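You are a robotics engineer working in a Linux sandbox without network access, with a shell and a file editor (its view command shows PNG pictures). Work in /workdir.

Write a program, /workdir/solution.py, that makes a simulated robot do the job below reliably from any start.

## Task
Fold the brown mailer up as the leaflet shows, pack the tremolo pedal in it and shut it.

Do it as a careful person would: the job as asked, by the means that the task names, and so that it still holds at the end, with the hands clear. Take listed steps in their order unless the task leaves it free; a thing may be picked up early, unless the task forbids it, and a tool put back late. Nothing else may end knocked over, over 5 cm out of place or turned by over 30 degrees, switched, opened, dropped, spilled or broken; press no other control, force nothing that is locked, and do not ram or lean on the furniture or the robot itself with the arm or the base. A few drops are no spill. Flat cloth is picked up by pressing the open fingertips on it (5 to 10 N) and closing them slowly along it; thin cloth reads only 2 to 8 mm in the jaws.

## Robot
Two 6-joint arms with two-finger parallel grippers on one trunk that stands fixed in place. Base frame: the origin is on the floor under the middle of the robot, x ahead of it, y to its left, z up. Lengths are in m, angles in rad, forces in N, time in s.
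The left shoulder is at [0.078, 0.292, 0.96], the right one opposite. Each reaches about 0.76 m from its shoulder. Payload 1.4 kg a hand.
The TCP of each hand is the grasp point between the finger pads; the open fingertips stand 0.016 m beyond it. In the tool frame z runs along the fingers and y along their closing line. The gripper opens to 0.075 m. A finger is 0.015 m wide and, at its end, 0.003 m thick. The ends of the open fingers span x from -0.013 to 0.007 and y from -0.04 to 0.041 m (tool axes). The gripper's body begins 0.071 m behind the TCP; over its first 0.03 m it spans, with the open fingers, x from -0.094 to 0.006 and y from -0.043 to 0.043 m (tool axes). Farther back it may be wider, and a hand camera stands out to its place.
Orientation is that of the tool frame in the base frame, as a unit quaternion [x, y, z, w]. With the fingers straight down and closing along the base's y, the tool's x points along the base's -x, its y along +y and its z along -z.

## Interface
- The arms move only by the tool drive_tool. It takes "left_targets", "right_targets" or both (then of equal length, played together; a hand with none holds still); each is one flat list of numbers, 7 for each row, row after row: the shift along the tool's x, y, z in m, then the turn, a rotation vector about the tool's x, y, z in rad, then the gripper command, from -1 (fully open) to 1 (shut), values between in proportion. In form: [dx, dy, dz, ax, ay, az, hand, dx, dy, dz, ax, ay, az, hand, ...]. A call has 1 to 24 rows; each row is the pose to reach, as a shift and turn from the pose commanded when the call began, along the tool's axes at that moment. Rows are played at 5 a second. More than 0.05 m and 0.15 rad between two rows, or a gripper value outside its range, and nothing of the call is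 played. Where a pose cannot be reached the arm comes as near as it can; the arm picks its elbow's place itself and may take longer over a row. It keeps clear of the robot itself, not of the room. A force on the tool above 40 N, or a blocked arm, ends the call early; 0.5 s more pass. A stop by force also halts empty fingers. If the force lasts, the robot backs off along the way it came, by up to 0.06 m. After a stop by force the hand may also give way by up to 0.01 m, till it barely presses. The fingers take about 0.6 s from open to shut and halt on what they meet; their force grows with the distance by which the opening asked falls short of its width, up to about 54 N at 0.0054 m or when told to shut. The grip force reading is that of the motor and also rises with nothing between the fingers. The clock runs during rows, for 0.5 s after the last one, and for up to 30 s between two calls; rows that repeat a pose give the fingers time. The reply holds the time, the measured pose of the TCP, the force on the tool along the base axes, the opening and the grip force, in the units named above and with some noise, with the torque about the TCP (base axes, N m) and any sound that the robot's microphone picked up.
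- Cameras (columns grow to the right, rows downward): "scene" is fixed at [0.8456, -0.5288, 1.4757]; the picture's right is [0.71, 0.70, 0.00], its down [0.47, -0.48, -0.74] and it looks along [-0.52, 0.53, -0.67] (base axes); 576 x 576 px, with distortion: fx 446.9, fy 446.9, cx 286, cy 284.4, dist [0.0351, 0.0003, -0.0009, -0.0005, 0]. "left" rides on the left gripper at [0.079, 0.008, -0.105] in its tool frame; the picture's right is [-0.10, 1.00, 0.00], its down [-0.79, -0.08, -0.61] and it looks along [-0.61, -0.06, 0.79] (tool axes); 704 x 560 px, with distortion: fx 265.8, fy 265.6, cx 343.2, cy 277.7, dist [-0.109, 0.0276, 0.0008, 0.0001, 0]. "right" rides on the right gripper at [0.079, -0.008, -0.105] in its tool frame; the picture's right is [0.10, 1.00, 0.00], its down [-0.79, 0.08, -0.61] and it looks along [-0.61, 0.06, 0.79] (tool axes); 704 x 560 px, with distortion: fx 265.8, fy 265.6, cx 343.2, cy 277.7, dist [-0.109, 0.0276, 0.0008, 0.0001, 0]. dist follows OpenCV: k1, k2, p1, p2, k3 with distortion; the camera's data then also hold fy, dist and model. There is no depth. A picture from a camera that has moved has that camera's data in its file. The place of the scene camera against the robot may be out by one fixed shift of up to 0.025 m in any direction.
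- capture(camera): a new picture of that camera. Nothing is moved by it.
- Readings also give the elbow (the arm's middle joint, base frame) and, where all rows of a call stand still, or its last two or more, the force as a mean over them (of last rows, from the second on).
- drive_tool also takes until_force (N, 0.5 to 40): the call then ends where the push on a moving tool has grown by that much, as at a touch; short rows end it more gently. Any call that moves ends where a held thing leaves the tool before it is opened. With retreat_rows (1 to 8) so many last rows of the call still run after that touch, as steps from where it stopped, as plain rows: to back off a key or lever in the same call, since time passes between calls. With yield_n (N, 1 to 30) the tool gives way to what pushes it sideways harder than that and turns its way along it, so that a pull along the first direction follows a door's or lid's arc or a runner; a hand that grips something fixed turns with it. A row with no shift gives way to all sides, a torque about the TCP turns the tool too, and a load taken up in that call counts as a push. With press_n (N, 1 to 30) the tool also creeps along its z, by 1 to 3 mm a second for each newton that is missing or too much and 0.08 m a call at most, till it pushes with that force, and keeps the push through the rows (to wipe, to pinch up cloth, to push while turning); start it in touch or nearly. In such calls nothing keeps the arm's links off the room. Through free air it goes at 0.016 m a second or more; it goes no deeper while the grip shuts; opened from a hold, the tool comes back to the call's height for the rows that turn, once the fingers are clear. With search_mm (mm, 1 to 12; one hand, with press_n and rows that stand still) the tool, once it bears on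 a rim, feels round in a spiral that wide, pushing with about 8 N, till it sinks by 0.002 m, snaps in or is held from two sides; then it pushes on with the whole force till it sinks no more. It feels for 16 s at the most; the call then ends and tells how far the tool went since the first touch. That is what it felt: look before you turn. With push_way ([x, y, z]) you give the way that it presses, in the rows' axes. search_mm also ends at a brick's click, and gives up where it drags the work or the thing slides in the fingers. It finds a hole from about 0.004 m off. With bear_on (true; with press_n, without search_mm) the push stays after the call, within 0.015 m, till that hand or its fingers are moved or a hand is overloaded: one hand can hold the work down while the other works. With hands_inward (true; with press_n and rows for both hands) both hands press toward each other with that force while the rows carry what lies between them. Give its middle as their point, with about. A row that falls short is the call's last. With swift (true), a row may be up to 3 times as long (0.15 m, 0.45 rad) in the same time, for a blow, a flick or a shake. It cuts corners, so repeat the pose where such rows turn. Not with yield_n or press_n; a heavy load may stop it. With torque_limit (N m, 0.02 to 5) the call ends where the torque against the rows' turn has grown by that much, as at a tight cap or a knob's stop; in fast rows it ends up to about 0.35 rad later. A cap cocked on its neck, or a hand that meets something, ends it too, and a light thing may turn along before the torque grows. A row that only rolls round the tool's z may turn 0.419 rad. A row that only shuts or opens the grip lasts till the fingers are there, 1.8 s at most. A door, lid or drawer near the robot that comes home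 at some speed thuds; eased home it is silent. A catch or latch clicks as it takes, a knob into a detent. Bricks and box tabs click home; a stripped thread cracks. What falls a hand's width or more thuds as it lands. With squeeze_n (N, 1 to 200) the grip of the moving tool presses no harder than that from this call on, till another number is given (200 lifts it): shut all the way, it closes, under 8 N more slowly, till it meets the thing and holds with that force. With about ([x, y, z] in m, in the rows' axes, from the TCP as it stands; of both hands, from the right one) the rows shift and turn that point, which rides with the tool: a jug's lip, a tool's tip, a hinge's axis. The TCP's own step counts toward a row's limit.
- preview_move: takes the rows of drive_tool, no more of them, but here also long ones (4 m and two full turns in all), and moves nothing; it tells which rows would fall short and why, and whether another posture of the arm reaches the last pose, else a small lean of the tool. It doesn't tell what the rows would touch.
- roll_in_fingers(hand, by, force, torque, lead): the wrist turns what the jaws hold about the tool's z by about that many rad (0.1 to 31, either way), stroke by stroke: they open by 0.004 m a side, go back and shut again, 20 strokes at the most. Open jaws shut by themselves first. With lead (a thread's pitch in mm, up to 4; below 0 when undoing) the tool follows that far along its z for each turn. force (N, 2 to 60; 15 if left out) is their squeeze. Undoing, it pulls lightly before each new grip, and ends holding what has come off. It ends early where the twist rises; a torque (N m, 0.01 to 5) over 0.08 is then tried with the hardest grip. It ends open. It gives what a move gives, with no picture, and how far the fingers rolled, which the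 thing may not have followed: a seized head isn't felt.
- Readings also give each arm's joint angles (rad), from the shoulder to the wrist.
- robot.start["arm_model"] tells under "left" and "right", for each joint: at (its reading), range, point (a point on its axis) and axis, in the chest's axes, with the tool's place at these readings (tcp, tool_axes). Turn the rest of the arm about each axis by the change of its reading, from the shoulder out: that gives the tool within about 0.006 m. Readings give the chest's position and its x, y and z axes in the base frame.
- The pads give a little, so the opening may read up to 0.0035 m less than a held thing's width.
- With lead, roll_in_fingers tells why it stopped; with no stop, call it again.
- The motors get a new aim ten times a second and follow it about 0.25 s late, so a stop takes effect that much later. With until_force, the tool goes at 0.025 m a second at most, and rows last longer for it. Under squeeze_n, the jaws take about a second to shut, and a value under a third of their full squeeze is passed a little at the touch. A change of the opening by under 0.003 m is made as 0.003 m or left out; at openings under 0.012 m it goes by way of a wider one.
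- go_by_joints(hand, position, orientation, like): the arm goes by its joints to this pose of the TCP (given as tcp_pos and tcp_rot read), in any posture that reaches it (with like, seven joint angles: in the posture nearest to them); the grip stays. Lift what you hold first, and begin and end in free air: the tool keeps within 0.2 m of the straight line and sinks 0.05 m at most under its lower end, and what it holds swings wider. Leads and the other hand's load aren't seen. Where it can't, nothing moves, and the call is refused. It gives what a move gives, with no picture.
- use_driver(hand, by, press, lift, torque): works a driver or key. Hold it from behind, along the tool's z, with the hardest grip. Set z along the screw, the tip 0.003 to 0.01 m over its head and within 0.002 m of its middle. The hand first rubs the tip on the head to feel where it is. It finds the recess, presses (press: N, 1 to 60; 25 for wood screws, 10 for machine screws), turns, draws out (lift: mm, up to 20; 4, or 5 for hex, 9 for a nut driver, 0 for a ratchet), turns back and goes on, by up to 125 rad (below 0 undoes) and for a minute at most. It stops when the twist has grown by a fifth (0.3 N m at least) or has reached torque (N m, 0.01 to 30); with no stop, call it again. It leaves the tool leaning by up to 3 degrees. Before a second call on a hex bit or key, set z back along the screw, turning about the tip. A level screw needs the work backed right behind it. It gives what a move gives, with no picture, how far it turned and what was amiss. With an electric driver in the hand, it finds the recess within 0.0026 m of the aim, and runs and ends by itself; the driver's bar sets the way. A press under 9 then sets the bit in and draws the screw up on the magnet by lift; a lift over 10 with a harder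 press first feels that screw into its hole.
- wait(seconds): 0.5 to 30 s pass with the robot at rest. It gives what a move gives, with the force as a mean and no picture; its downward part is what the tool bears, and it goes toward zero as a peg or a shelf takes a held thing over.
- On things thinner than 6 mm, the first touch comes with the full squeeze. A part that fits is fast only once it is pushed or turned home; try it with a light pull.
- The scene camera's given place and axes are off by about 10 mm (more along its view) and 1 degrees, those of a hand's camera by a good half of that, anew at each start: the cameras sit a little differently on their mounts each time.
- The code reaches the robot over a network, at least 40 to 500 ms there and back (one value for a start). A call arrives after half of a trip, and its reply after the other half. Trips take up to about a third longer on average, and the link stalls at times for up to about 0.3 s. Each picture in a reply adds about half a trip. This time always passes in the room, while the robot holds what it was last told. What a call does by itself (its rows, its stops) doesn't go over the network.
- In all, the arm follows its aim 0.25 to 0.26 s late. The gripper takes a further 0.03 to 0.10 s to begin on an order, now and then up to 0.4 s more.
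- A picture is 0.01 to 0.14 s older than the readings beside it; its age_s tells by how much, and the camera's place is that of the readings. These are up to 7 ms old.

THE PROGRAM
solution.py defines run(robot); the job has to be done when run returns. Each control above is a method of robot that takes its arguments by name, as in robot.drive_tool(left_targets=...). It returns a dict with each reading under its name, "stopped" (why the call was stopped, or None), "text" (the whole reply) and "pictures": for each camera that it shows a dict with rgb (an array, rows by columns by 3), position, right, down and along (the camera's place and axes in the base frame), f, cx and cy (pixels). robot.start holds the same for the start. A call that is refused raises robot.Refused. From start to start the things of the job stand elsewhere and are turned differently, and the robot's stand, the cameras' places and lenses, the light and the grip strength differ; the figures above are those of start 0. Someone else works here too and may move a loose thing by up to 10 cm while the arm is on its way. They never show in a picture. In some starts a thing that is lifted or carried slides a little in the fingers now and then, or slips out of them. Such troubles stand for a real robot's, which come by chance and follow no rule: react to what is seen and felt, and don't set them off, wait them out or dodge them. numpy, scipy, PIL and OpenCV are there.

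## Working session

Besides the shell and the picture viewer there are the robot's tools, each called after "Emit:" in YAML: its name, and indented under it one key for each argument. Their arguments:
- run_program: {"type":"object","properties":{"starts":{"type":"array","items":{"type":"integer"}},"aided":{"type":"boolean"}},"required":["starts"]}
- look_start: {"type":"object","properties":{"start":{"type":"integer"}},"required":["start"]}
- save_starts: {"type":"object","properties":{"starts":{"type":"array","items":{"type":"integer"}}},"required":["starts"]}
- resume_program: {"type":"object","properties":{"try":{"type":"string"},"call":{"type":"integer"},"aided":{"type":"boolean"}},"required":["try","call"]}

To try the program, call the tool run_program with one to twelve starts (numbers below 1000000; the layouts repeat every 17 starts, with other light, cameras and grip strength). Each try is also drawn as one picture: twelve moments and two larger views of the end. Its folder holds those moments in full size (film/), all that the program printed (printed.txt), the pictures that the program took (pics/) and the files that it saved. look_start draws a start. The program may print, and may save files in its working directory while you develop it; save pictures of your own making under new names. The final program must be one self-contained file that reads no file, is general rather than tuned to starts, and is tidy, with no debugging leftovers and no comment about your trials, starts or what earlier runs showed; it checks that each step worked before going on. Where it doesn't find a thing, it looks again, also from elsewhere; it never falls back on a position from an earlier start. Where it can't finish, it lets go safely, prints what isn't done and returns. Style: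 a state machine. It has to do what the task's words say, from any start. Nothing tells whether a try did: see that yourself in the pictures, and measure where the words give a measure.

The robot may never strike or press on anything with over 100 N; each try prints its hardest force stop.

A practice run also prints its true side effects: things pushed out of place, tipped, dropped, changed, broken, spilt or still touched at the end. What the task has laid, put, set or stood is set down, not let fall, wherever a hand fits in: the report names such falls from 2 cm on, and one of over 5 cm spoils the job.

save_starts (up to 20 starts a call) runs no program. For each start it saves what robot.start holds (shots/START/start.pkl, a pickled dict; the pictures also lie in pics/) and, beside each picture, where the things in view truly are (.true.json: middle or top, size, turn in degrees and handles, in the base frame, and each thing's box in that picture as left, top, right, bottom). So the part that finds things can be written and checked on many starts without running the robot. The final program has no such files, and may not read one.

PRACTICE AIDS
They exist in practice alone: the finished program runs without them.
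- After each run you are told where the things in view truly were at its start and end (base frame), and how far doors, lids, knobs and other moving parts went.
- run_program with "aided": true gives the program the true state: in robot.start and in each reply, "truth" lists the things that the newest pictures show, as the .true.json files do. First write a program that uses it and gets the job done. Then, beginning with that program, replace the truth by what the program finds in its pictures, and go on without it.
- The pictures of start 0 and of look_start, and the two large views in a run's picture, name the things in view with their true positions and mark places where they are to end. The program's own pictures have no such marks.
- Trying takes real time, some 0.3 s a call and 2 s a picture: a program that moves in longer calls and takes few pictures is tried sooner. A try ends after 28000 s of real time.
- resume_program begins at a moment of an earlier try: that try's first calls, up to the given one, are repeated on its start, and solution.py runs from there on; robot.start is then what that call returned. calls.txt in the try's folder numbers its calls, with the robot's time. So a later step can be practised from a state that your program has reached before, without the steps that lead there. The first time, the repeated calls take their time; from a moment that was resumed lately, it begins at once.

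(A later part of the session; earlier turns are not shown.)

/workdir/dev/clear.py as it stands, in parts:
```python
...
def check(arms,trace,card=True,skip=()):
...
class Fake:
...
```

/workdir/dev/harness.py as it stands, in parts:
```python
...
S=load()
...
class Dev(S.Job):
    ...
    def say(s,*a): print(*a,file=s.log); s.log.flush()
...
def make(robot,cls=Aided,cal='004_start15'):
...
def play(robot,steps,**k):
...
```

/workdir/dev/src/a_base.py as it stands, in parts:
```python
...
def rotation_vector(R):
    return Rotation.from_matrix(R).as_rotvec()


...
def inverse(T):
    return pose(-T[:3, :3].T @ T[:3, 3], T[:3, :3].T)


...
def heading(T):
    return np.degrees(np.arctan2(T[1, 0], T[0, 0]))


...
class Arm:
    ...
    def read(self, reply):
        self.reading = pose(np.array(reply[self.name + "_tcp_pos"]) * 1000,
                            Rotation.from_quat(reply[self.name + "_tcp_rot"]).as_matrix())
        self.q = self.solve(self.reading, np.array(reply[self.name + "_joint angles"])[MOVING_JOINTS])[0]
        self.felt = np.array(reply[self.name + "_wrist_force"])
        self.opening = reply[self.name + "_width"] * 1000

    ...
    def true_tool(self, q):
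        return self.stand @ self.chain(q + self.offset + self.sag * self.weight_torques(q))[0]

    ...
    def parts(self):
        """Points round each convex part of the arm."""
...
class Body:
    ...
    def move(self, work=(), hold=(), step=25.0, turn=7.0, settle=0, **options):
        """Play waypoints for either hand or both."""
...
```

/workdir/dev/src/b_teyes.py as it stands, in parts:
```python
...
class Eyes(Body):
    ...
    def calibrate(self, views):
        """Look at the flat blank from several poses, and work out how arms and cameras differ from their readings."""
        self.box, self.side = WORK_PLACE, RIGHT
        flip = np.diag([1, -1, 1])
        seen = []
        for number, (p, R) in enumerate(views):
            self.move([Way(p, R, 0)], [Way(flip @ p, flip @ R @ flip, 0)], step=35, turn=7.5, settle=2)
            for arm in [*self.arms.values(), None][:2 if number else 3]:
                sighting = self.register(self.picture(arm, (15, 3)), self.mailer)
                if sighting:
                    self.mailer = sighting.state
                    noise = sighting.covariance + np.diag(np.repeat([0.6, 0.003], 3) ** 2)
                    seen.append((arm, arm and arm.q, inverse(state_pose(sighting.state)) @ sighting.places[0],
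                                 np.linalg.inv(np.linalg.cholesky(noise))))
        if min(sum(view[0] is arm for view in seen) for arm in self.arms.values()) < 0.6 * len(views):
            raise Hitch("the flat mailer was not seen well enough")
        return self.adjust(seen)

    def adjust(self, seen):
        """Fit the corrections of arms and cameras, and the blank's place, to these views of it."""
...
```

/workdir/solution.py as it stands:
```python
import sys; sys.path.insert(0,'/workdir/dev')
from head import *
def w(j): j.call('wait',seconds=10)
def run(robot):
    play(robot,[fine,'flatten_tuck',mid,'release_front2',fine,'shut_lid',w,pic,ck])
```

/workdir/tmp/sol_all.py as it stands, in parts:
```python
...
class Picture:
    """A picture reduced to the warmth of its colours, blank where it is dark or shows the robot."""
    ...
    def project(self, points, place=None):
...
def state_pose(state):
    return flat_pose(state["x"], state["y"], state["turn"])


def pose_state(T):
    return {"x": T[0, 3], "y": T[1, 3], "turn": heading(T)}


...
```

```bash
cd /workdir/dev; cat src/c_job.py
```

```text
def on_wall(end, angle, v, radius=45.0, off=3.0):
    """A point beside the outer face of the front (end -1) or the back (end 1) wall."""
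    a = np.radians(angle)
    return np.array([end * (WALL_U + radius * np.cos(a) + off * np.sin(a)), v,
                     CARD / 2 + radius * np.sin(a) - off * np.cos(a)])


def square_to_wall(end, angle, push, along=0.0):
    """A force that folds that wall, with a part toward its crease."""
    a = np.radians(angle)
    return [-end * (push * np.sin(a) + along * np.cos(a)), 0, push * np.cos(a) - along * np.sin(a)]


def straddle(lid, lean, tuck, push, along, depth=28.0):
    """One fingertip on the lid, at that depth from the tuck's crease; the other holds the tuck at its angle."""
    a, off = np.radians([lid, lid - lean])
    out, normal = np.array([-np.sin(a), 0, np.cos(a)]), np.array([np.cos(a), 0, np.sin(a)])
    width = 44 if tuck is None else depth * (np.sin(off) + np.cos(off) * np.tan(np.radians(180 - tuck) - off)) + 3
    return Way([WALL_U, -22, HEIGHT + CARD / 2] + (LID_END - WALL_END - depth) * out + 2 * normal,
               ry(-lean) @ tilt(30 - lean / 5, 0, 90), width, -push * normal - along * out, finger=-1)


def slant(R):
    """The way up and back along the fingers, for each mm of height."""
    return np.r_[R[:2, 2] / max(-R[2, 2], 0.95) * -1, 1]


class Job(Body):
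    def __init__(self, robot):
        super().__init__(robot)
        self.angles = {}
        self.target = flat_pose(385, 52, 8)

    def ready(self):
        self.move(work=[Way([0, -170, 110], tilt(10), 60)], hold=[Way([0, 170, 110], tilt(-10), 60)])

    def press(self, u, v, R, width, force=20):
        self.move(hold=[Way([u, v, 0] + min(80, self.where(self.hold)[2]) * slant(R), R, width), Way([u, v, CARD + 3]),
                        Way(force=[0, 0, -force])], step=15)

    def let_go(self, height=80):
        T = self.to_box(self.hold.row.goal)
        self.move(hold=[Way(force=[0, 0, 0]), Way(T[:3, 3] + height * slant(T[:3, :3]))])

    def get_under(self, place, direction=0, flipped=False, lift=8, push=5.5):
        """Lift a flat flap by friction on its edge, and roll the fingertip's other corner under it."""
        sign = -1 if flipped else 1
        frame = rz(direction) @ np.diag([sign, 1, 1])

        def corner(inward, z, R=None, force=None):
            return Way(np.r_[place, 0] + frame @ [0, inward, z], R if R is None else frame @ R @ np.diag([1, sign, 1]),
                       40, force and frame @ force, finger=-sign, x=-6)

        self.move([corner(-6, 30, tilt(8, 2, turn=8)), corner(-6, 6)])
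        self.move([corner(-6, -6)], step=5, settle=1)
        table = self.where(self.work, -sign, -6)[2] + 0.6
        z = table + lift
        self.move([corner(0, table, force=[0, 2, -6]), *[corner(0, table, force=[0, push, -6])] * 2,
                   corner(0, table, force=[0, push, 0]), corner(0.5, z, force=[0, push, 1]),
                   corner(1, z, tilt(10, -26, turn=8)), corner(1, z, tilt(28, -26), [0, push - 1, 1]),
                   corner(1, z, tilt(48, -25, turn=-3), [0, push - 2, 1])], step=4, turn=6)
        return table

    def lift_wing(self):
        self.side = LEFT
        self.press(85, 10, tilt(-52, 0, 180, 35), 0, 28)
        table = self.get_under([137.5, -116.6], -32)

        def under(angle, force):
            a = np.radians(angle)
            return Way([142, -WING_V - 30 * np.cos(a), 2 + 30 * np.sin(a)], force=force, finger=-1)

        self.move([Way([141, -104, table + 8], tilt(52, -22, turn=-15), force=[0, 2, 0], finger=-1),
                   under(35, [0, 2, 2]), under(58, [0, 2, 1]), Way(), Way(), under(25, [0, 0, 0]),
                   Way([138, -135, 14], finger=-1)], step=6)
        self.let_go(40)

    def raise_back(self):
        self.side = LEFT
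        self.press(-20, 42, tilt(-52, 0, 180, 35), 0, 28)

        def under(angle, push=2.8, R=None, v=-56, radius=84, along=0):
            return Way(on_wall(1, angle, v, radius, 5), R, None, square_to_wall(1, angle, push, along))

        self.move([Way([126, -128, 7], tilt(54, -8, turn=-42), 0), Way([134, -100, 6]), Way([133, -84, 6], tilt(56, -8, turn=-30), force=[0, 0, 1.5]),
                   under(12, 2.5, tilt(62, -5, turn=-18), -78), under(24, 2.8, tilt(70, 0, turn=-8), -70), under(36, 2.8, tilt(68, 4), -60)], step=8)
        self.move([under(48, R=tilt(60, 8)), under(60, R=tilt(54, 12)), under(75), under(90),
                   under(105, R=tilt(54, 5)), under(120, 3.4, tilt(54, -5), radius=72), under(136, 3.8, tilt(54, -12), radius=68, along=2.5)], step=10)
        self.move(hold=[Way([-20, 46, 6], force=[0, 0, 0]), Way([-36, 84, 8]), Way([-36, 84, 3], force=[0, 0, -12])], step=15)
        self.move([under(144, 8, radius=68, along=3), under(153, 12, radius=68, along=4)], step=8)
        self.call("wait", seconds=8)
        self.move([under(135, 2, radius=70), under(115, 1, tilt(54, 5)), under(90, 0, tilt(54, 15)), under(74, 0), Way([85, -150, 100], tilt(45, 0, turn=-20)), Way([10, -190, 130], tilt(10))])
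        self.move(hold=[Way(force=[0, 0, 0]), Way([-30, 110, 60]), Way([0, 170, 110], tilt(-10))])

    def lift_front(self):
        """Tip the blank back by its lid, pinch the front wall as it rises, and fold it up against the table."""
        self.side = RIGHT
        back = self.angles["back"]

        def on_lid(angle):
            return Way(on_wall(1, angle, 15, 180, -4))

        def pinch(angle, shift=0, width=None, force=None, radius=42, spin=40):
            return Way(on_wall(-1, angle, -42, radius, 0) + [shift, 0, 0], ry(angle - 90) @ tilt(spin, 0, 90), width, force)

        self.move(work=[Way([-60, -150, 110], tilt(30, 0, 90)), pinch(50, -9, 36, radius=85)],
                  hold=[Way([-10, 110, 180], tilt(-20, -15, -90), 0), on_lid(back + 12)])
        self.move(hold=[on_lid(back - 21)], step=8, settle=1)
        self.move([pinch(45, -9), pinch(45, -9, 12), Way()], step=8)
        self.move(hold=[on_lid(back + 12), Way([-10, 130, 180])], step=12)
        self.move([pinch(45, -9, 0), Way(), pinch(48, -9, force=[0, 0, -7])], step=8)
        self.move([pinch(angle) for angle in (60, 75, 90, 103)], step=8)
        self.move([pinch(85), pinch(62, force=[0, 0, -1])], step=8)
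        self.box = self.target @ pose([-12, 0, 0])
        self.move([pinch(60), pinch(58, force=[0, 0, 0]), pinch(58, width=36), pinch(58, radius=85)], step=8, turn=3)

    def raise_front(self):
        self.side = RIGHT
        self.move(hold=[Way([0, 70, 100], tilt(-19, -18, -90))])
        self.press(28, 38, tilt(-19, -18, -90), 0, 24)

        def under(angle, push=4.8, R=None, radius=49, along=0):
            return Way(on_wall(-1, angle, -37, radius, 4), R, None, square_to_wall(-1, angle, push, along))

        self.move([Way([-102, -45, 65], tilt(50, 0, 130, -56), 0), under(30, 0)], [Way(R=tilt(-19, -6, -90))], step=10)
        self.move([under(45, 0, tilt(54, 0, 140, -58)), under(60, 3), under(75, R=tilt(60, 0, 145, -54)), under(90),
                   under(105, R=tilt(60, 0, 155, -44)), under(120), under(128, along=2)], step=7)
        self.move(hold=[Way(force=[0, 0, -12])])
        self.move([under(144, 6, tilt(60, 0, 160, -38), along=3), under(153, 10, along=4)], step=4)
        self.call("wait", seconds=8)
        self.move([under(135, 2), under(115, 1), under(90, 0), under(72, 0), Way([-85, -60, 80])])
        self.move(hold=[Way(R=tilt(-15, -17, -90))])
        self.let_go()

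    def hold_front(self):
        """Pinch the front wall, which sets it upright, and press the box down by it."""
        R, p = tilt(-41, 0, -90), np.array([-WALL_U, 34, 35])
        self.move(hold=[Way(p + 75 * slant(R), R, 44), Way(p)], step=12)
        self.move(hold=[Way(width=0), Way(), Way(), Way(force=[0, 0, -22])])

    def drag_box(self, target):
        """Slide the box by its pinched front wall."""
        held = self.to_box(self.hold.row.goal)
        self.move(hold=[Way(force=[0, 0, -2])])
        self.box = target
        self.move(hold=[Way(held[:3, 3], held[:3, :3])], step=10, turn=3)

    def release_front(self):
        self.move(hold=[Way(force=[0, 0, 0]), Way(width=30), Way()])
        self.let_go(60)
        self.move(hold=[Way([-30, 160, 110])])

    def flatten_wing(self):
        """Push the wing that served to lift the lid back out of the hand's way."""
        self.move([Way([-5, -150, 110], tilt(55, 0, 0, -14), 0), Way([-5, -106, 110]), Way([40, -108, 110]), Way([66, -100, 110]), Way(), Way(),
                   Way([30, -112, 110]), Way([0, -160, 100])], step=12)

    def fold_ear(self, end):
        def round_crease(angle, R=None, radius=30, z=18):
            a = np.radians(angle)
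            return Way([end * (WALL_U + 1 - radius * np.sin(a)), -EAR_V - radius * np.cos(a), z], R)

        behind = end * (WALL_U + 28 + 36 / np.tan(np.radians(self.angles["back" if end > 0 else "front"])))
        if end > 0:
            first, last = tilt(55, -6, 0, -8), tilt(58, -8, 0, -18)
            self.move([Way([0, -160, 70], first, 0), Way([behind - 8, -140, 30])])
        else:
            first, last = tilt(38, -22, 90), tilt(38, -4, 90)
            self.move([Way([0, -150, 80], first, 0), Way([behind, -140, 60])])
        self.move([Way([behind, -108, 20]), round_crease(-25), round_crease(5), round_crease(30), round_crease(50, first, 32),
                   round_crease(75, last, 33), round_crease(100, radius=33)], step=8, settle=1)
        self.move([round_crease(70), round_crease(40, None, 50, 30), Way([0, -150, 60])])

    def set_ears(self):
        """Spread both ears nearly flat against their walls, so that they spring back to a right angle."""
        self.move([Way([0, -140, 40], tilt(38, 0, 90), 44), Way([0, -118, 14]), Way([0, -90, 14]), Way([0, -75, 14], width=50),
                   Way([0, -62, 13], width=60), Way([0, -56, 12], width=68), Way([0, -54, 12], width=75)], step=8, settle=12)
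        self.move([Way([0, -62, 14], width=50), Way([0, -85, 14], width=40), Way([0, -120, 20]), Way([0, -150, 60])], step=10)

    def raise_side(self):
        """Pinch the inner wall and break all three creases of the side by it."""
        table = self.get_under([-12, -SIDE_END])

        def on_inner(outer, inner, back=-28, **rest):
            a, b = np.radians([outer, inner])
            reach = OUTER_V + HEIGHT * np.cos(a) + 38 * np.cos(b)
            return Way([-12, -reach, CARD / 2 + HEIGHT * np.sin(a) + 38 * np.sin(b)], tilt(min(60, 90 - inner), back), **rest)

        self.move([Way([-12, 16 - SIDE_END, table + 9], force=[0, 1, 0], finger=-1, x=-6)], step=4)
        self.move([on_inner(3, 25, -25, force=[0, 0, 0], finger=-1), Way(width=0, finger=-1), Way(), Way(), Way()], step=8)
        self.move([on_inner(2, 30, -25, force=[0, 7, 0]), on_inner(2, 45), on_inner(2, 65), on_inner(2, 78)], step=8)
        self.move([on_inner(0, inner, force=[0, -6, -8]) for inner in (82, 100, 113)], step=8)
        self.move([on_inner(outer, inner, force=[0, 0, 0]) for outer, inner in ((15, 108), (35, 105), (60, 105))], step=8)
        self.move([on_inner(33, 90), Way(width=30), Way([-12, -140, 115]), Way([-12, -185, 110], tilt(20, -28))])

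    def roll_side(self):
        def inner(v, z, lean, width):
            return Way([-3, v, z], tilt(lean, -32), width, finger=1)

        self.move([Way([-3, -185, 40], tilt(55, -32), 0), Way([-3, -150, 14]), Way([-3, -125, 15]), Way([-3, -100, 28]), Way([-3, -85, 32], force=[0, 2, 0]),
                   Way(), Way([-3, -150, 35], force=[0, 0, 0])], step=12)
        self.move([inner(-150, 78, 62, 58), inner(-110, 78, 62, 58), inner(-88, 78, 62, 58), inner(-66, 74, 56, 52),
                   inner(-52, 67, 44, 49), inner(-44, 58, 33, 49), inner(-41, 45, 15, 46), inner(-44, 30, 3, 41), inner(-51, 20, 0, 34)], step=9)
        self.move([inner(-60, 14, 0, 25), inner(-68, 14, 0, 17), Way([-3, -80.3, 16], width=8), Way(), Way(), Way()], step=8)
        self.clicked = False
        for z, push in ((13, 10), (10, 18), (8, 24), (6, 28)):
            done = self.clicked
            self.move([Way([-3, -80.3, z], force=[0, 0, -push])], settle=1)
            if done:
                break
        self.move([Way(force=[0, 0, -2])])
        self.move([Way(width=26, force=[0, 0, 0]), Way([-20, -80, 75]), Way([-20, -130, 110])])

    def square_back(self):
        behind = WALL_U + 20 + 152 / np.tan(np.radians(self.angles["back"] - 5))
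        self.move([Way([20, -180, 150], tilt(55, 0, 0, -14), 0), Way([behind, -135, 155]), Way([behind, -52, 152])])
        self.move([Way([90, -52, 160]), Way([42, -52, 165]), Way(), Way()], step=10)
        self.move([Way([75, -54, 168]), Way([75, -135, 170]), Way([0, -215, 110], tilt(45, -20))], step=15)

    def take_pedal(self, pedal, R):
        box, self.box, self.side = self.box, pedal, RIGHT
        p = np.array([0, 0, 19])
        self.move([Way(p + 70 * slant(R), R, 70)])
        self.move([Way(p)], step=12)
        self.move([Way(width=0), Way(), Way(), Way(p + [0, 0, 20], force=[0, 0, 1.5])], step=10)
        self.box = box

    def pack(self, R):
        self.move([Way([-5, -170, 45], R), Way([-5, -150, 105]), Way([-8, 0, 105])], step=15)
        self.move([Way([-6, 0, 60]), Way([-6, 0, 20], force=[0, 0, -1])], step=8, settle=1)
        self.move([Way(width=51, force=[0, 0, 0]), Way(), Way(), Way(np.array([-6, 0, 20]) + 70 * slant(R))], step=10)
        self.move([Way([-20, -190, 120])])

    def hold_front2(self):
        R, p = tilt(-45, 0, -90), np.array([-WALL_U, 34, 42])
        self.move(hold=[Way(p + 65 * slant(R), R, 26), Way(p)], step=12)
        self.move(hold=[Way(width=0), Way(), Way(), Way(force=[0, 0, -18])])

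    def release_front2(self):
        self.move(hold=[Way(force=[0, 0, 0]), Way(width=20), Way()])
        self.let_go(60)
        self.move(hold=[Way([-30, 160, 110])])

    def fold_wing(self):
        def behind(angle, R=None, push=2.5, radius=36):
            a = np.radians(angle)
            normal = np.array([np.cos(a), -np.sin(a), 0])
            return Way([WALL_U - radius * np.sin(a), -WING_V - radius * np.cos(a), 108] + 4 * normal, R, None, -push * normal)

        self.move([Way([20, -175, 125], tilt(62, 0, 90, -5), 0), Way([68, -150, 115]), behind(-30, push=0)])
        self.move([behind(0, push=0), behind(30), behind(60), behind(90, tilt(64, 0, 100, -20)), behind(120),
                   behind(135, tilt(66, 0, 115, -34))], step=8)
        self.move([behind(160), behind(190, push=4), Way(), behind(140, push=0), behind(105, push=0), behind(75, push=0),
                   Way([-10, -170, 120], tilt(55, 0, 100, -20))], step=12)

    def bend_tuck(self):
        def pinch(angle, width=None, radius=28, v=-40, back=0):
            a = np.radians(angle)
            return Way([WALL_U + back - radius * np.sin(a), v, LID_END - WALL_U + CARD / 2 + radius * np.cos(a)],
                       ry(-angle) @ tilt(42, 0, 90), width)

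        self.move([Way([30, -120, 225], tilt(42, 0, 90), 40), pinch(0, radius=70, v=-75), pinch(0)], step=15)
        self.move([pinch(0, 0), Way(), Way(), pinch(25), pinch(50, back=5), pinch(72, back=18)], step=8)
        self.move([pinch(45), pinch(45, 30), pinch(42, radius=72, v=-60)], step=10)

    def flatten_tuck(self):
        corner = np.array([WALL_U, -22, LID_END - WALL_U + CARD / 2])

        def on_edge(angle, push, lean=70):
            a = np.radians(angle)
            return Way(corner + [18 - 52 * np.sin(a), 0, 1 + 52 * np.cos(a)], ry(-lean) @ tilt(36, 0, 90), 20, [0, 0, -push], finger=1)

        def on_face(angle, lean, width, push=5.0):
            a = np.radians(angle)
            out, normal = np.array([-np.sin(a), 0, np.cos(a)]), np.array([np.cos(a), 0, np.sin(a)])
            return Way(corner + 38 * out + 3 * normal, ry(-lean) @ tilt(30, 0, 90), width, -push * normal, finger=1)

        self.move([Way(corner + [-25, -15, 65], ry(-60) @ tilt(36, 0, 90), 20, finger=1), on_edge(25, 0), on_edge(40, 0)], step=15)
        self.move([on_edge(55, 2), on_edge(70, 4), on_edge(85, 4.5), on_face(100, 55, 30), on_face(112, 30, 45), on_face(124, 5, 44),
                   straddle(0, 0, 130, 0, 5)], step=8)

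    def shut_lid(self):
        self.move([straddle(3, 0, 130, 1, 6), straddle(20, 12, 130, 3, 6), straddle(40, 22, 126, 3, 4), straddle(56, 32, 120, 3.5, 2.5),
                   straddle(66, 26, 113, 4, 1)], step=8)
        self.move([straddle(73, 0, None, 4, 0), straddle(82, -8, None, 4, 0), straddle(90, -8, None, 8, 0), straddle(90, -8, None, 16, 0)], step=8)
        self.move([straddle(90, -8, None, 0, 0), Way([-20, -60, 140])])
```

```bash
cd /workdir/dev; cat harness.py head.py w.sh fk.sh v.sh; cat /tmp/p1.py
```

```text
"development harness: truth instead of perception, checkpoints, logs"
import sys,glob,pickle,os,types,json
sys.path.insert(0,'/workdir/dev')
import numpy as np
def load():
    m=types.ModuleType('sol'); sys.modules['sol']=m
    src='\n\n'.join(open(f).read() for f in sorted(glob.glob('/workdir/dev/src/*.py')))
    open('/workdir/tmp/sol_all.py','w').write(src)
    exec(compile(src,'/workdir/tmp/sol_all.py','exec'),m.__dict__); return m
S=load()
KEY={'front wall':'front','back wall':'back','lid':'lid','tuck flap':'tuck'}; SH={'front':'F','back':'B','lid':'L','tuck':'T'}
for s,n in ((1,'left'),(-1,'right')):
    for a,k,c in (('front ear','front ear','fe'),('back ear','back ear','be'),('outer wall','outer','o'),('wall top','top','t'),('inner wall','inner','i'),('lid wing','wing','w')):
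        KEY[n+' '+a]=(k,s); SH[k,s]=n[0]+c
class Dev(S.Job):
    def setup(s,robot):
        s.log=open('log.txt','w'); s.texts=open('texts.txt','w'); s.trace=[]; s.verbose=True
    def absorb(s,r):
        if not r.get('truth'): return
        s.seen=set()
        for t in r['truth']:
            if t['name']=='brown mailer': s.tbox=S.flat_pose(t['centre'][0]*1000,t['centre'][1]*1000,t['yaw']+90); s.ttilt=(t['tilt'],t['centre'][2]*1000-741)
            elif t['name']=='tremolo pedal': s.tpedal=t
            elif t['name'][13:] in KEY: s.tang[KEY[t['name'][13:]]]=t['now']; s.seen.add(KEY[t['name'][13:]])
    def call(s,name,**a):
        r=super().call(name,**a); s.ncall+=1; s.absorb(r); s.grasp={n:r.get(n+'_grasp_force',0) for n in ('left','right')}; s.time=r.get('time',s.time)
        odd=[l for l in r['text'].split('\n') if any(w in l for w in ('sound','heard','short','stopped','click'))]
        print(s.ncall,r['text'],file=s.texts)
        if odd: s.say('   !!',' | '.join(odd)[:260])
        return r
    def say(s,*a): print(*a,file=s.log); s.log.flush()
    def plan(s,arm,ways,step,turn):
        rows=super().plan(arm,ways,step,turn); s.last[arm.name]=(ways[-1],rows); return rows
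    fine=0
    def move(s,work=(),hold=(),**k):
        if s.fine==1 and work and not hold and len(work)>1:
            for w in work: ok=s.move1([w],**k)
            return ok
        return s.move1(work,hold,**k)
    def move1(s,work=(),hold=(),**k):
        s.last={}; a0=dict(s.tang); ok=super().move(work,hold,**k)
        f=sys._getframe(2); o='%d %s:'%(s.ncall,f.f_code.co_name[:10])
        for arm in (s.work,s.hold):
            if arm.name in s.last:
                if s.grasp[arm.name]>2 and arm.opening>1: o+=' g%.0f'%s.grasp[arm.name]
                w=s.last[arm.name][0]; o+=' %s%s F%s w%.0f'%(arm.name[0].upper(),np.round(s.where(arm,w.finger,w.x)).astype(int).tolist(),np.round(s.box_vector(arm.felt)).astype(int).tolist(),arm.opening)
        D=S.inverse(s.box)@s.tbox; e=np.round([D[0,3],D[1,3],S.heading(D),*s.ttilt]).astype(int)
        if np.abs(e).max()>1: o+=' box%s'%e.tolist()
        o+=' '+' '.join('%s%d'%(SH[k],round(v)) for k,v in s.tang.items() if abs(v-s.shown.get(k,0))>(0.9 if s.fine else 2.5))
        s.shown.update({k:v for k,v in s.tang.items() if abs(v-s.shown.get(k,0))>(0.9 if s.fine else 2.5)})
        s.trace.append(dict(call=s.ncall,tag=f.f_code.co_name,rows={n:[(r.commanded,r.width,r.goal) for r in v[1]] for n,v in s.last.items()},now={a.name:(a.q,a.row.width,a.tip()) for a in s.arms.values()},box=s.tbox,a0=a0,a1=dict(s.tang)))
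        if s.verbose: s.say(o.replace(', ',','))
        return ok
    def snap(s,*cams):
        for c in cams: s.call('capture',camera=c)
    def checkpoint(s,name):
        s.call('wait',seconds=0.5)
        s.say('== %s call %d t=%.0f'%(name,s.ncall,s.time),' '.join('%s%d'%(SH[k],round(v)) for k,v in s.tang.items() if abs(v)>2))
        d={k:v for k,v in s.__dict__.items() if k not in('robot','log','trace','texts')}
        pickle.dump(d,open('/workdir/tmp/ck/%s.pkl'%ckname(s.lastreply()),'wb'))
    def lastreply(s): return dict(time=s.time,left_tcp_pos=s.arms[1].reading[:3,3]/1000)
    def finish(s):
        pickle.dump((s.arms,s.trace),open('trace.pkl','wb'))
def ckname(r): return '%.1f_%d_%d'%(r['time'],round(r['left_tcp_pos'][0]*1e4),round(r['left_tcp_pos'][1]*1e4))
def nearest_ck(r):
    want=np.array([float(x) for x in ckname(r).split('_')]); best=None
    for f in sorted(glob.glob('/workdir/tmp/ck/*.pkl'),key=os.path.getmtime,reverse=True):
        d=np.abs(np.array([float(x) for x in os.path.basename(f)[:-4].split('_')])-want)@[20,1,1]
        if best is None or d<best[0]-1e-6: best=(d,f)
    if best[0]>6: print('checkpoint far',best,want)
    return best[1]
class Aided(Dev):
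    def locate(s,*a,**k): s.box=s.tbox.copy(); s.angles={**dict(back=79,front=60),**{k:v for k,v in s.tang.items() if not(isinstance(s.robot,object) and type(s.robot).__name__=='Fake')}}
def make(robot,cls=Aided,cal='004_start15'):
    if robot.start['time']>0:
        j=cls.__new__(cls); j.__dict__.update(pickle.load(open(nearest_ck(robot.start),'rb'))); j.robot=robot
    else:
        j=cls(robot); j.ncall=0; j.tang={}; j.shown={}; j.time=0; j.absorb(robot.start)
        if cal:
            C=pickle.load(open('/workdir/tmp/cal.pkl','rb'))
            for a in j.arms.values():
                x=C[cal,a.name][0]; a.offset=x[:6]; a.sag=x[15:21]; a.stand=S.pose([x[12]*1000,x[13]*1000,0],S.rotation([0,0,x[14]])); a.stay()
            j.locate()
    j.setup(robot); return j
def play(robot,steps,**k):
    j=make(robot,**k)
    try:
        for st in steps:
            name,*args=st if isinstance(st,tuple) else (st,)
            if callable(name): name(j); continue
            getattr(j,name)(*args); j.checkpoint(name+str([a for a in args if np.isscalar(a)] or ''))
    finally: j.finish()
    return j
import sys; sys.path.insert(0,'/workdir/dev')
from harness import *
Way=S.Way; tilt=S.tilt; on_wall=S.on_wall; square_to_wall=S.square_to_wall
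def fine(j): j.fine=1
def mid(j): j.fine=2
def coarse(j): j.fine=0
def pic(j): j.snap('scene')
def ck(j): j.checkpoint('ck')
def left(j): j.side=1
def right(j): j.side=-1
def ang(j): j.say('      ',' '.join('%s%.1f'%(SH[k],j.tang[k]) for k in (('outer',j.side),('top',j.side),('inner',j.side),'front','back')))
#!/bin/bash
# w.sh : write solution.py from stdin with the dev header
(echo "import sys; sys.path.insert(0,'/workdir/dev')"; echo "from head import *"; cat) > /workdir/solution.py
#!/bin/bash
cd /workdir; python3 dev/clear.py
#!/bin/bash
# v.sh [n pics] [scale] [cols]: log, clearances and montage of the newest run
R=$(ls -d /workdir/runs/*/ | tail -1); N=${1:-2}; S=${2:-0.8}; C=${3:-2}
cat $R/log.txt 2>/dev/null; cd /workdir/dev
[ -n "$CL" ] && python3 clear.py $R
[ $N -gt 0 ] && [ -d $R/pics ] && python3 -c "
from mont import *
f=sorted(glob.glob('$R/pics/*.png'),key=lambda s:int(s.split('/')[-1].split('_')[0]))[-$N:]
mont(f,scale=$S,cols=$C,gamma=0.8)"; true
import sys,time; sys.path.insert(0,'/workdir/dev')
from harness import *
from util import load_start,true_frame
from PIL import Image
import cv2
def draw(pic,thing,state,place=None):
    im=pic.data['rgb'].copy(); im[~pic.known]=im[~pic.known]//2+np.uint8([0,0,60])
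    m=S.match_edges(pic,pic.place if place is None else place,thing,thing.rim(state),3)
    c=thing.cover(pic,thing.rim(state)[:1],place); im[cv2.morphologyEx(c,cv2.MORPH_GRADIENT,np.ones((2,2)))>0]=(255,0,0)
    for x,y in m[3]: cv2.circle(im,(int(round(x)),int(round(y))),1,(0,255,0),-1)
    return im
if __name__=='__main__':
  ims=[]
  for i in range(17):
    s,d=load_start(i); Tm=true_frame(d); Tm[:3,3]*=1000
    j=S.Eyes(type('R',(),dict(start=s,capture=lambda self,camera:s))()); o='%2d'%i
    for arm in (None,j.arms[1],j.arms[-1]):
        t=time.time(); p=j.picture(arm,(15,3)); g=j.register(p,j.mailer)
        if g is None: o+=' | none %.1fs'%(time.time()-t); ims.append(draw(p,S.MAILER,S.pose_state(Tm))); continue
        B=p.place@S.inverse(g.places[0])@S.state_pose(g.state); D=S.inverse(Tm)@B
        o+=' | %d %.2f %s %.1fs'%(g.hits,g.share,np.round([*D[:3,3],S.heading(D)]).astype(int).tolist(),time.time()-t)
        if i in(1,2,3): ims.append(draw(p,S.MAILER,g.state,g.places[0]))
    print(o)
  ims=[cv2.resize(x,(500,440)) for x in ims][:12]; ims+=[ims[0]*0]*(-len(ims)%3)
  Image.fromarray(np.vstack([np.hstack(ims[k:k+3]) for k in range(0,len(ims),3)])).save('/workdir/tmp/a.png')
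```

```bash
cd /workdir/dev; cat clear.py scan.py poses.py geo.py util.py mont.py
```

```text
"clearances along a trace: clear.py [run dir] ; or a fake run of solution.py with no argument"
import sys,os; sys.path.insert(0,'/workdir/dev')
from harness import *
import geo,cv2
from scipy.spatial import ConvexHull,cKDTree
from scipy.spatial.transform import Rotation
def surface(V,d=7):
    H=ConvexHull(V); out=[V]
    for t in H.simplices:
        a,b,c=V[t]; n=int(max(np.linalg.norm(b-a),np.linalg.norm(c-a),np.linalg.norm(c-b))/d)+1
        i,j=np.triu_indices(n+1); out.append(a+np.outer(i/n,b-a)+np.outer((n-j)/n,c-a))
    P=np.vstack(out); _,k=np.unique(np.round(P/(d*.6)),axis=0,return_index=True); return np.vstack([V,P[k]])
HC={}
def cloud(arm,tip,w,q):
    q,miss=arm.solve(tip@S.inverse(S.TIP),q); T,P,A=arm.chain(q); wi=int(round(w/2))*2
    if wi not in HC: HC[wi]={n:surface(v,3.5 if n[0]=='f' else 7) for n,v in geo.hand(wi).items()}
    C={n:S.apply(T,v) for n,v in HC[wi].items()}
    c6=S.apply(T,[-44,0,0]); c5=P[4]+A[4]*((c6-P[4])@A[4]); c4=P[3]+A[3]*((c5-P[3])@A[3]); c3=P[2]+A[2]*((c4-P[2])@A[2])
    for n,a,b,r in (('m6',c6-T[:3,2]*150,c6-T[:3,2]*195,32),('m5',c5-A[4]*20*A[0][2],c5-A[4]*88*A[0][2],30),('m4',c4-A[3]*40,c4+A[3]*40,33),('fore',c4,c3,33)):
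        C[n]=np.vstack([geo.cyl(a+(b-a)*t,a+(b-a)*(t+.1),r,16) for t in np.linspace(0,.9,5)]+[[a,b]])
    return C,q,miss
SDF={}
for k,p in S.PANELS.items():
    im=np.ones((900,900),np.uint8); cv2.fillPoly(im,[np.round(p.outline[:,::-1]+400).astype(np.int32)],0); SDF[k]=cv2.distanceTransform(im,cv2.DIST_L2,5)
def bodydist(V):
    e=np.stack([V[:,0]-150,V[:,2]-850,np.abs(V[:,1])-422],1); c=np.stack([np.hypot(V[:,0]-60,np.abs(V[:,1])-300)-78,V[:,2]-859],1)
    return min((np.linalg.norm(np.maximum(x,0),axis=1)+np.minimum(x.max(1),0)).min() for x in (e,c))-5
def check(arms,trace,card=True,skip=()):
    arms={a.name:a for a in arms.values()}; state=None; cmd={}
    for t in trace:
        if state is None: state={n:(v[2],v[1],v[0]) for n,v in t['now'].items()}
        n=max(len(v) for v in t['rows'].values()); worst={}
        def note(k,v,lim):
            if v<lim and v<worst.get(k,1e9): worst[k]=v
        for i in sorted(set(list(range(0,n,2))+[n-1])):
            C={}
            for h in arms:
                if h in t['rows']:
                    r=t['rows'][h][min(i,len(t['rows'][h])-1)]; state[h]=(r[2],r[1],state[h][2]); cmd[h]=r[0]
                C[h],q,miss=cloud(arms[h],*state[h]); state[h]=(*state[h][:2],q)
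                if h not in t['rows']: continue
                m=np.degrees(np.minimum(q-arms[h].limits[:,0],arms[h].limits[:,1]-q)); note('%s j%d'%(h[0],m.argmin()+1),m.min(),8); note(h[0]+' miss',-miss,-1)
                note(h[0]+' elbow',np.degrees(3.05-q[2]),12)
                for p,V in C[h].items():
                    if not(p[0]=='f' and p[-1]=='0'): note('%s.%s table'%(h[0],p),V[:,2].min()-740,8)
                    note('%s.%s leaflet'%(h[0],p),((790+0.8*(V[:,2]-740)-V[:,0]-V[:,1])/1.62).min(),0)
                    if p!='fore': note('%s.%s body'%(h[0],p),bodydist(V),12)
            names={h:np.concatenate([[p]*len(V) for p,V in C[h].items()]) for h in C}; A={h:np.vstack(list(C[h].values())) for h in C}
            d,k=cKDTree(A['left']).query(A['right'],distance_upper_bound=30); j=d.argmin()
            if d[j]<30: note('L.%s R.%s'%(names['left'][k[j]],names['right'][j]),d[j],12)
            K={h:cloud(arms[h],cmd[h]@S.TIP,state[h][1],state[h][2])[0] for h in arms if h in cmd}
            if len(K)==2:
                N={h:np.concatenate([[p]*len(V) for p,V in K[h].items()]) for h in K}; B={h:np.vstack(list(K[h].values())) for h in K}
                d,k=cKDTree(B['left']).query(B['right'],distance_upper_bound=30); j=d.argmin()
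                if d[j]<30: note('cmd L.%s R.%s'%(N['left'][k[j]],N['right'][j]),d[j],15)
            for h in t['rows']:
                for p,V in K[h].items():
                    if p!='fore': note('cmd %s.%s body'%(h[0],p),bodydist(V),8)
                q,miss=arms[h].solve(cmd[h],state[h][2]); m=np.degrees(np.minimum(q-arms[h].limits[:,0],arms[h].limits[:,1]-q)); note('cmd %s j%d'%(h[0],m.argmin()+1),m.min(),4)
            if card and i==n-1:
                PP=S.panel_poses(t['a1'])
                for h in arms:
                    for k,T in PP.items():
                        V=S.apply(S.inverse(t['box']@T),A[h]); ij=np.clip(np.round(V[:,:2]+400).astype(int),0,899)
                        d=np.hypot(SDF[k][ij[:,0],ij[:,1]],np.maximum(np.abs(V[:,2]-1.35)-1.35,0)); j=d.argmin()
                        if not(k=='base' and names[h][j][0]=='f'): note('%s.%s~%s'%(h[0],names[h][j],SH.get(k,k)),d[j],3)
        if worst: print(t['call'],t['tag'][:10],'; '.join('%s %.0f'%kv for kv in worst.items()))
class Fake:
    def __init__(s,i=15):
        s.start=pickle.load(open(f'/workdir/runs/004_start{i}/log.pkl','rb'))[0] if i in(6,8,15) else pickle.load(open(f'/workdir/shots/{i}/start.pkl','rb'))
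        s.r=dict(s.start,text='',stopped=None); s.arms={n:S.Arm(s.start,k) for k,n in S.NAME.items()}
    def put(s,n,T):
        a=s.arms[n]; a.reading=T; a.q=a.solve(T,a.q)[0]
        s.r[n+'_tcp_pos']=T[:3,3]/1000; s.r[n+'_tcp_rot']=Rotation.from_matrix(T[:3,:3]).as_quat(); s.r[n+'_joint angles']=np.insert(a.q,2,0)
    def drive_tool(s,squeeze_n=None,**k):
        for n,a in s.arms.items():
            if n+'_targets' in k:
                R=np.reshape(k[n+'_targets'],(-1,7)); T0=a.reading; P=np.eye(4)
                for r in R:
                    D=S.pose(r[:3]*1000,S.rotation(r[3:6])); E=S.inverse(P)@D; P=D; s.put(n,T0@D)
                    if np.linalg.norm(E[:3,3])>49 or np.linalg.norm(S.rotation_vector(E[:3,:3]))>0.149: print('LONG ROW',n)
                s.r[n+'_width']=(1-R[-1,6])*0.0375
        s.r['time']+=len(R)*.2+.8; return dict(s.r)
    def wait(s,seconds): s.r['time']+=seconds; return dict(s.r)
    def capture(s,camera): return dict(s.r)
if __name__=='__main__':
    if len(sys.argv)>1:
        d=sys.argv[1] if sys.argv[1]!='last' else max(glob.glob('/workdir/runs/*/'),key=os.path.getmtime)
        check(*pickle.load(open(d+'/trace.pkl','rb')))
    else:
        os.chdir('/workdir/tmp'); ns={}; exec(open('/workdir/solution.py').read(),ns); ns['run'](Fake())
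        check(*pickle.load(open('trace.pkl','rb')),card=False)
"margins of candidate hand poses: design aid"
from clear import *
import itertools
tilt,Way,on_wall=S.tilt,S.Way,S.on_wall
def job(box=(380,55,10),side=-1):
    j=S.Job(Fake()); j.box=S.flat_pose(*box); j.side=side; return j
def place(j,arm,p,R,w=0,F=(0,0,0),finger=0):
    goal=j.to_world(S.pose(np.array(p,float)-R@[0,finger*w/2,0],R))
    q=arm.q
    T0=arm.tip(); 
    for t in (.34,.67):
        d=S.rotation_vector(T0[:3,:3].T@goal[:3,:3]); q=arm.solve(S.pose(T0[:3,3]+t*(goal[:3,3]-T0[:3,3]),T0[:3,:3]@S.rotation(t*d)),q)[0]
    C,q,miss=cloud(arm,goal,w,q); H=dict(arm=arm,C=C,q=q,miss=miss,p=S.apply(j.to_world(S.pose(p)),[0,0,0]),K=C,qc=q)
    if np.any(F):
        qc,_=arm.joints_for(goal,q,j.box[:3,:3]@(np.array(F)*[1,-j.side,1])); H['K'],H['qc'],_=cloud(arm,arm.chain(qc)[0]@S.TIP,w,qc)
    H['A']=np.vstack(list(C.values())); H['B']=np.vstack(list(H['K'].values())); H['n']=np.concatenate([[p]*len(V) for p,V in C.items()])
    return H
def margins(j,H,angles,other=None,free=14,skip=(),leaf=810):
    m={}; a=H['arm']
    for q in (H['q'],H['qc']):
        r=np.degrees(np.minimum(q-a.limits[:,0],a.limits[:,1]-q)); k='j%d'%(r.argmin()+1); m[k]=min(m.get(k,99),(r.min()-3)*1.5)
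    m['elbow']=(np.degrees(3.05-H['q'][2])-5)*1.5
    if H['miss']>1: m['miss']=-H['miss']
    far=np.linalg.norm(H['A']-H['p'],axis=1)>free; V=H['A'][far]; n=H['n'][far]
    big=~np.isin(n,('f10','f-10'))
    m['table']=V[big,2].min()-743; m['leaflet']=((leaf+0.8*(V[:,2]-740)-V[:,0]-V[:,1])/1.62).min()
    m['body']=min(bodydist(H[k][H['n']!='fore']) for k in 'AB')
    if other is not None:
        if 'tA' not in other: other['tA']=cKDTree(other['A']); other['tB']=cKDTree(other['B'])
        m['hands']=min(other['tA'].query(H['A'],distance_upper_bound=40)[0].min(),40)-5; m['cmdhands']=min(other['tB'].query(H['B'],distance_upper_bound=40)[0].min(),40)-5
    near=np.linalg.norm(V-j.box[:3,3],axis=1)<260; V=V[near]; n=n[near]; big=big[near]
    for ang in angles if isinstance(angles,list) else [angles]:
      for k,T in S.panel_poses(ang).items():
        if k in skip: continue
        W=S.apply(S.inverse(j.box@T),V); ij=np.clip(np.round(W[:,:2]+400).astype(int),0,899)
        d=np.hypot(SDF[k][ij[:,0],ij[:,1]],np.maximum(np.abs(W[:,2]-1.35)-1.35,0))*np.where(big,1,4); i=d.argmin(); key=n[i]+'~'+SH.get(k,k); m[key]=min(m.get(key,99),d[i]-2)
    return m
def worst(m,n=2): return ' '.join('%s %.0f'%kv for kv in sorted(m.items(),key=lambda kv:kv[1])[:n])
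def best(j,arm,cands,p,angles,other=None,w=0,F=(0,0,0),finger=0,n=4,**k):
    out=[]
    for c in cands:
        m=margins(j,place(j,arm,p,tilt(*c),w,F,finger),angles,other,**k); out.append((min(m.values()),c,m))
    out.sort(key=lambda x:-x[0])
    for v,c,m in out[:n]: print('   ',c,worst(m))
    return out
"worst margins of step lists at several box poses"
import sys,io,contextlib,re; sys.path.insert(0,'/workdir/dev')
from clear import *
os.chdir('/workdir/tmp')
def trial(box,side,steps,ang={}):
    j=make(Fake()); j.verbose=False; j.tbox=S.flat_pose(*box); j.side=side; j.locate(); j.angles.update(ang); j.ready(); j.trace=[]
    for st in steps:
        n,*a=st if isinstance(st,tuple) else (st,)
        n(j) if callable(n) else getattr(j,n)(*a)
    f=io.StringIO()
    with contextlib.redirect_stdout(f): check(j.arms,j.trace,card=False)
    w={}
    for l in f.getvalue().split('\n'):
        if l:
            _,tag,r=l.split(' ',2)
            for it in r.split('; '):
                k,v=it.rsplit(' ',1); k=tag[:7]+':'+k.replace('cmd ',''); w[k]=min(w.get(k,99),int(v))
    print(box,side,'; '.join('%s %d'%kv for kv in w.items()))
SIDE=['hold_front',('fold_ear',-1),('fold_ear',1),'set_ears','raise_side','square_back','roll_side','release_front']
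if __name__=='__main__':
    for b in ((400,80,8),(410,70,4),(420,60,0)): trial(b,-1,SIDE,dict(back=68))
    for b in ((410,0,0),(410,20,0),(420,40,0),(430,20,-5)): trial(b,1,SIDE,dict(back=84))
"offline collision model (mm)"
from util import *
from lib0 import Kin,inv,pose,joints,read_pose
from scipy.spatial import ConvexHull
def th(z): return np.interp(-z,[-16,0,10,30,55],[2.5,5,7,14,23])
def cyl(a,b,r,n=10):
    a,b=np.array(a,float),np.array(b,float); d=(b-a)/np.linalg.norm(b-a); e=np.cross(d,[.3,.5,.8]); e/=np.linalg.norm(e); f=np.cross(d,e)
    t=np.arange(n)*2*np.pi/n; c=r*(np.cos(t)[:,None]*e+np.sin(t)[:,None]*f); return np.vstack([a+c,b+c])
def hand(w):
    "convex pieces in the tool frame"
    P={}
    for s in (1,-1):
        for k,poly in enumerate(([(6.5,16),(-5,16),(-20,0),(-40,-20),(10,-20)],[(-40,-20),(10,-20),(15,-55),(-90,-55),(-90,-46),(-60,-36)])):
            P['f%d%d'%(s,k)]=np.array([(x,s*(w/2+t*th(z)),z) for x,z in poly for t in (0,1)])
    y=max(43,w/2+25); P['plate']=np.array([(x,b*y,z) for x in (-94,6) for b in (1,-1) for z in (-55,-85)])
    P['cyl']=cyl((-44,0,-85),(-44,0,-150),30); P['stalk']=cyl((-15,0,-135),(80,0,-118),9); P['cam']=cyl((79,0,-105),(95,0,-126),20)
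    return P
def arm(k,q,w):
    T,Pj,A=k.fk(q,True); Pj=Pj*1000
    P={n:v@T[:3,:3].T+T[:3,3]*1000 for n,v in hand(w).items()}
    z=T[:3,2]; c6=T[:3,3]*1000+T[:3,:3]@[-44,0,0]
    c5=Pj[4]+A[4]*((c6-Pj[4])@A[4]); c4=Pj[3]+A[3]*((c5-Pj[3])@A[3]); d=(c5-c4)/np.linalg.norm(c5-c4)
    P['m6']=cyl(c6-z*150,c5-z*5,32); P['m5']=cyl(c5-A[4]*20,c5-A[4]*88,30)
    P['m4']=cyl(c4-A[3]*40,c4+A[3]*40,32); c3=Pj[2]+A[2]*((c4-Pj[2])@A[2]); P['fore']=cyl(c4,c3,33)
    return P,(c3,c4,c5,c6)
if __name__=='__main__':
    ims=[]
    for i,h in ((15,'right'),(1,'left'),(2,'right')):
        s,_=load_start(i); k=Kin(s['arm_model'][h]); q=joints(s,h); P,C=arm(k,q,75); p=s['pictures']['scene']
        T,Pj,A=k.fk(q,True)
        if i==15: print(np.round((Pj-T[:3,3])@T[:3,:3]*1000),np.round(A@T[:3,:3],2),k.rng,np.round((np.array(C)-T[:3,3]*1000)@T[:3,:3]))
        im=cv2.resize((255*(p['rgb']/255.)**0.6).astype(np.uint8),None,fx=1.2,fy=1.2)
        for n,v in P.items():
            x=proj(p,cam_T(p),v/1000)*1.2; cv2.polylines(im,[cv2.convexHull(x.astype(np.int32))],True,(255,0,0))
        ims.append(im)
    Image.fromarray(np.hstack(ims)).save('../tmp/a.png')
import json,pickle,numpy as np,cv2
from PIL import Image
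def load_pic(path):
    p=json.load(open(path[:-4]+'.json'))
    for k in ['position','right','down','along','dist']: p[k]=np.array(p[k],float)
    p['rgb']=np.array(Image.open(path).convert('RGB'))
    return p
def load_start(i):
    s=pickle.load(open(f'/workdir/shots/{i}/start.pkl','rb'))
    d={}
    for c in ['scene','left','right']:
        for t in json.load(open(f'/workdir/shots/{i}/pics/000_{c}.true.json'))['things']: d[t['name']]=t
    return s,d
def true_frame(d):
    m=d['brown mailer']; a=np.radians(m['yaw']+90)
    P=[];Q=[]
    T=np.eye(4); T[:3,:3]=[[np.cos(a),-np.sin(a),0],[np.sin(a),np.cos(a),0],[0,0,1]]; T[:3,3]=m['centre']; T[2,3]=0.74
    return T
def cam_T(p):
    R=np.stack([p['right'],p['down'],p['along']],1); u,_,vt=np.linalg.svd(R); T=np.eye(4); T[:3,:3]=u@vt; T[:3,3]=p['position']; return T
def proj(p,Tc,X):
    c=(np.asarray(X)-Tc[:3,3])@Tc[:3,:3]
    x=c[...,0]/c[...,2];y=c[...,1]/c[...,2];r2=x*x+y*y
    k1,k2,p1,p2,k3=p['dist']; g=1+r2*(k1+r2*(k2+r2*k3))
    return np.stack([p['f']*(x*g+2*p1*x*y+p2*(r2+2*x*x))+p['cx'],p['fy']*(y*g+p1*(r2+2*y*y)+2*p2*x*y)+p['cy']],-1)
def rectify(p,Tc,res=0.0003,z=0.003):
    # Tc: camera in mailer frame
    u=np.arange(0.26,-0.12,-res); v=np.arange(0.22,-0.22,-res)
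    U,V=np.meshgrid(u,v,indexing='ij')
    px=proj(p,Tc,np.stack([U,V,U*0+z],-1)).astype(np.float32)
    return cv2.remap(p['rgb'],px[...,0],px[...,1],cv2.INTER_CUBIC)
import sys,glob
from PIL import Image,ImageDraw
import numpy as np
def mont(files,out='/workdir/tmp/a.png',cols=3,crop=None,scale=1.0,gamma=1.0):
    ims=[]
    for f in files:
        im=Image.open(f).convert('RGB')
        if crop: im=im.crop(crop)
        im=im.resize((int(im.width*scale),int(im.height*scale)),Image.LANCZOS)
        if gamma!=1: im=Image.fromarray((255*(np.array(im)/255.)**gamma).astype(np.uint8))
        ImageDraw.Draw(im).text((4,4),f.split('/')[-1],fill=(255,255,0)); ims.append(im)
    w=max(i.width for i in ims);h=max(i.height for i in ims); cols=min(cols,len(ims))
    W=Image.new('RGB',(w*cols,h*((len(ims)+cols-1)//cols)))
    for k,im in enumerate(ims): W.paste(im,((k%cols)*w,(k//cols)*h))
    W.save(out)
```

```bash
cd /workdir/dev; sed -i 's/^class Job(Body):/class Job(Eyes):/' src/c_job.py
cat > /tmp/f1.py <<'E'
import sys; sys.path.insert(0,'/workdir/dev')
from clear import *
os.chdir('/workdir/tmp')
j=make(Fake()); j.verbose=False; j.box=S.WORK_PLACE; j.side=-1
flip=np.diag([1,-1,1])
for p,R in S.VIEWS:
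    j.move([S.Way(p,R,0)],[S.Way(flip@p,flip@R@flip,0)],step=35,turn=7.5,settle=2)
    o=''
    for a in j.arms.values():
        pic=S.Picture(j.robot.start['pictures'][a.name],a.true_tool(a.q)@a.mount,(1,1),[part for e in j.arms.values() for part in e.parts()])
        pts=S.MAILER.rim(S.pose_state(S.WORK_PLACE))[0]; px=pic.project(pts); ins=(px>0).all(1)&(px<[704,560]).all(1)
        o+=' %s q%s in %.2f'%(a.name,np.degrees(a.q).round().astype(int),ins.mean())
    print(j.ncall,o)
check(j.arms,j.trace,card=False)
print(np.degrees(j.arms[1].limits).round())
E
python3 /tmp/f1.py
```

```text
1  left q[  4  15 110  49  77  13] in 1.00 right q[21 36 79 61 75 15] in 1.00
2  left q[ -6  24 125  26  39   4] in 1.00 right q[12 41 95 39 38  8] in 1.00
3  left q[ 18 -19 160  -5  83  18] in 1.00 right q[ 28   4 141  -7  76  16] in 1.00
4  left q[ 40  -2 139  21 107 -23] in 1.00 right q[ 46  13 122  20 101 -31] in 1.00
5  left q[ 18 -11 153   2  72 -49] in 0.99 right q[ 29   9 132   5  66 -51] in 1.00
6  left q[ 22 -18 159  -3  79 -70] in 1.00 right q[ 31   4 140  -4  71 -73] in 1.00
7  left q[  20   13  116   39   83 -100] in 1.00 right q[  32   31   89   49   81 -102] in 1.00
8  left q[ 20  19 106  49  83 -51] in 1.00 right q[ 33  38  75  61  81 -52] in 1.00
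9  left q[  1  30  99  52  56 -18] in 1.00 right q[ 18  53  59  70  54 -16] in 1.00
[[-148.  173.]
 [ -88.  118.]
 [   2.  175.]
 [ -88.   88.]
 [   2.  178.]
 [-118.  118.]]
```

```bash
cd /workdir/dev; cat >> harness.py <<'E'
def err(j,state=None,T=None):
    D=S.inverse(j.tbox)@(S.state_pose(state or j.mailer) if T is None else T); return np.round([D[0,3],D[1,3],S.heading(D)],1).tolist()
E
python3 - <<'E'
import re
s=open('/workdir/dev/src/b_teyes.py').read()
s=s.replace("        return self.adjust(seen)\n","        self.seen_views = seen\n        return self.adjust(seen)\n")
open('/workdir/dev/src/b_teyes.py','w').write(s)
E
./w.sh <<'E'
import time
def cal(j):
    t=time.process_time()
    m=j.calibrate(S.VIEWS)
    j.say('misfit',m.round(1).tolist(),'cpu',time.process_time()-t,'err',err(j))
    for a,g in zip(j.arms.values(),j.given):
        D=S.inverse(g)@a.mount
        j.say(a.name,np.degrees(a.offset).round(1),(a.sag*1e3).round(1),a.stand[:3,3].round(1),D[:3,3].round(1),np.degrees(S.rotation_vector(D[:3,:3])).round(2))
    pickle.dump((j.arms,j.given,j.seen_views,j.tbox,j.mailer),open('cal.pkl','wb'))
def run(robot): play(robot,[cal,ck],cal=None)
E
```

```text
(no output)
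```

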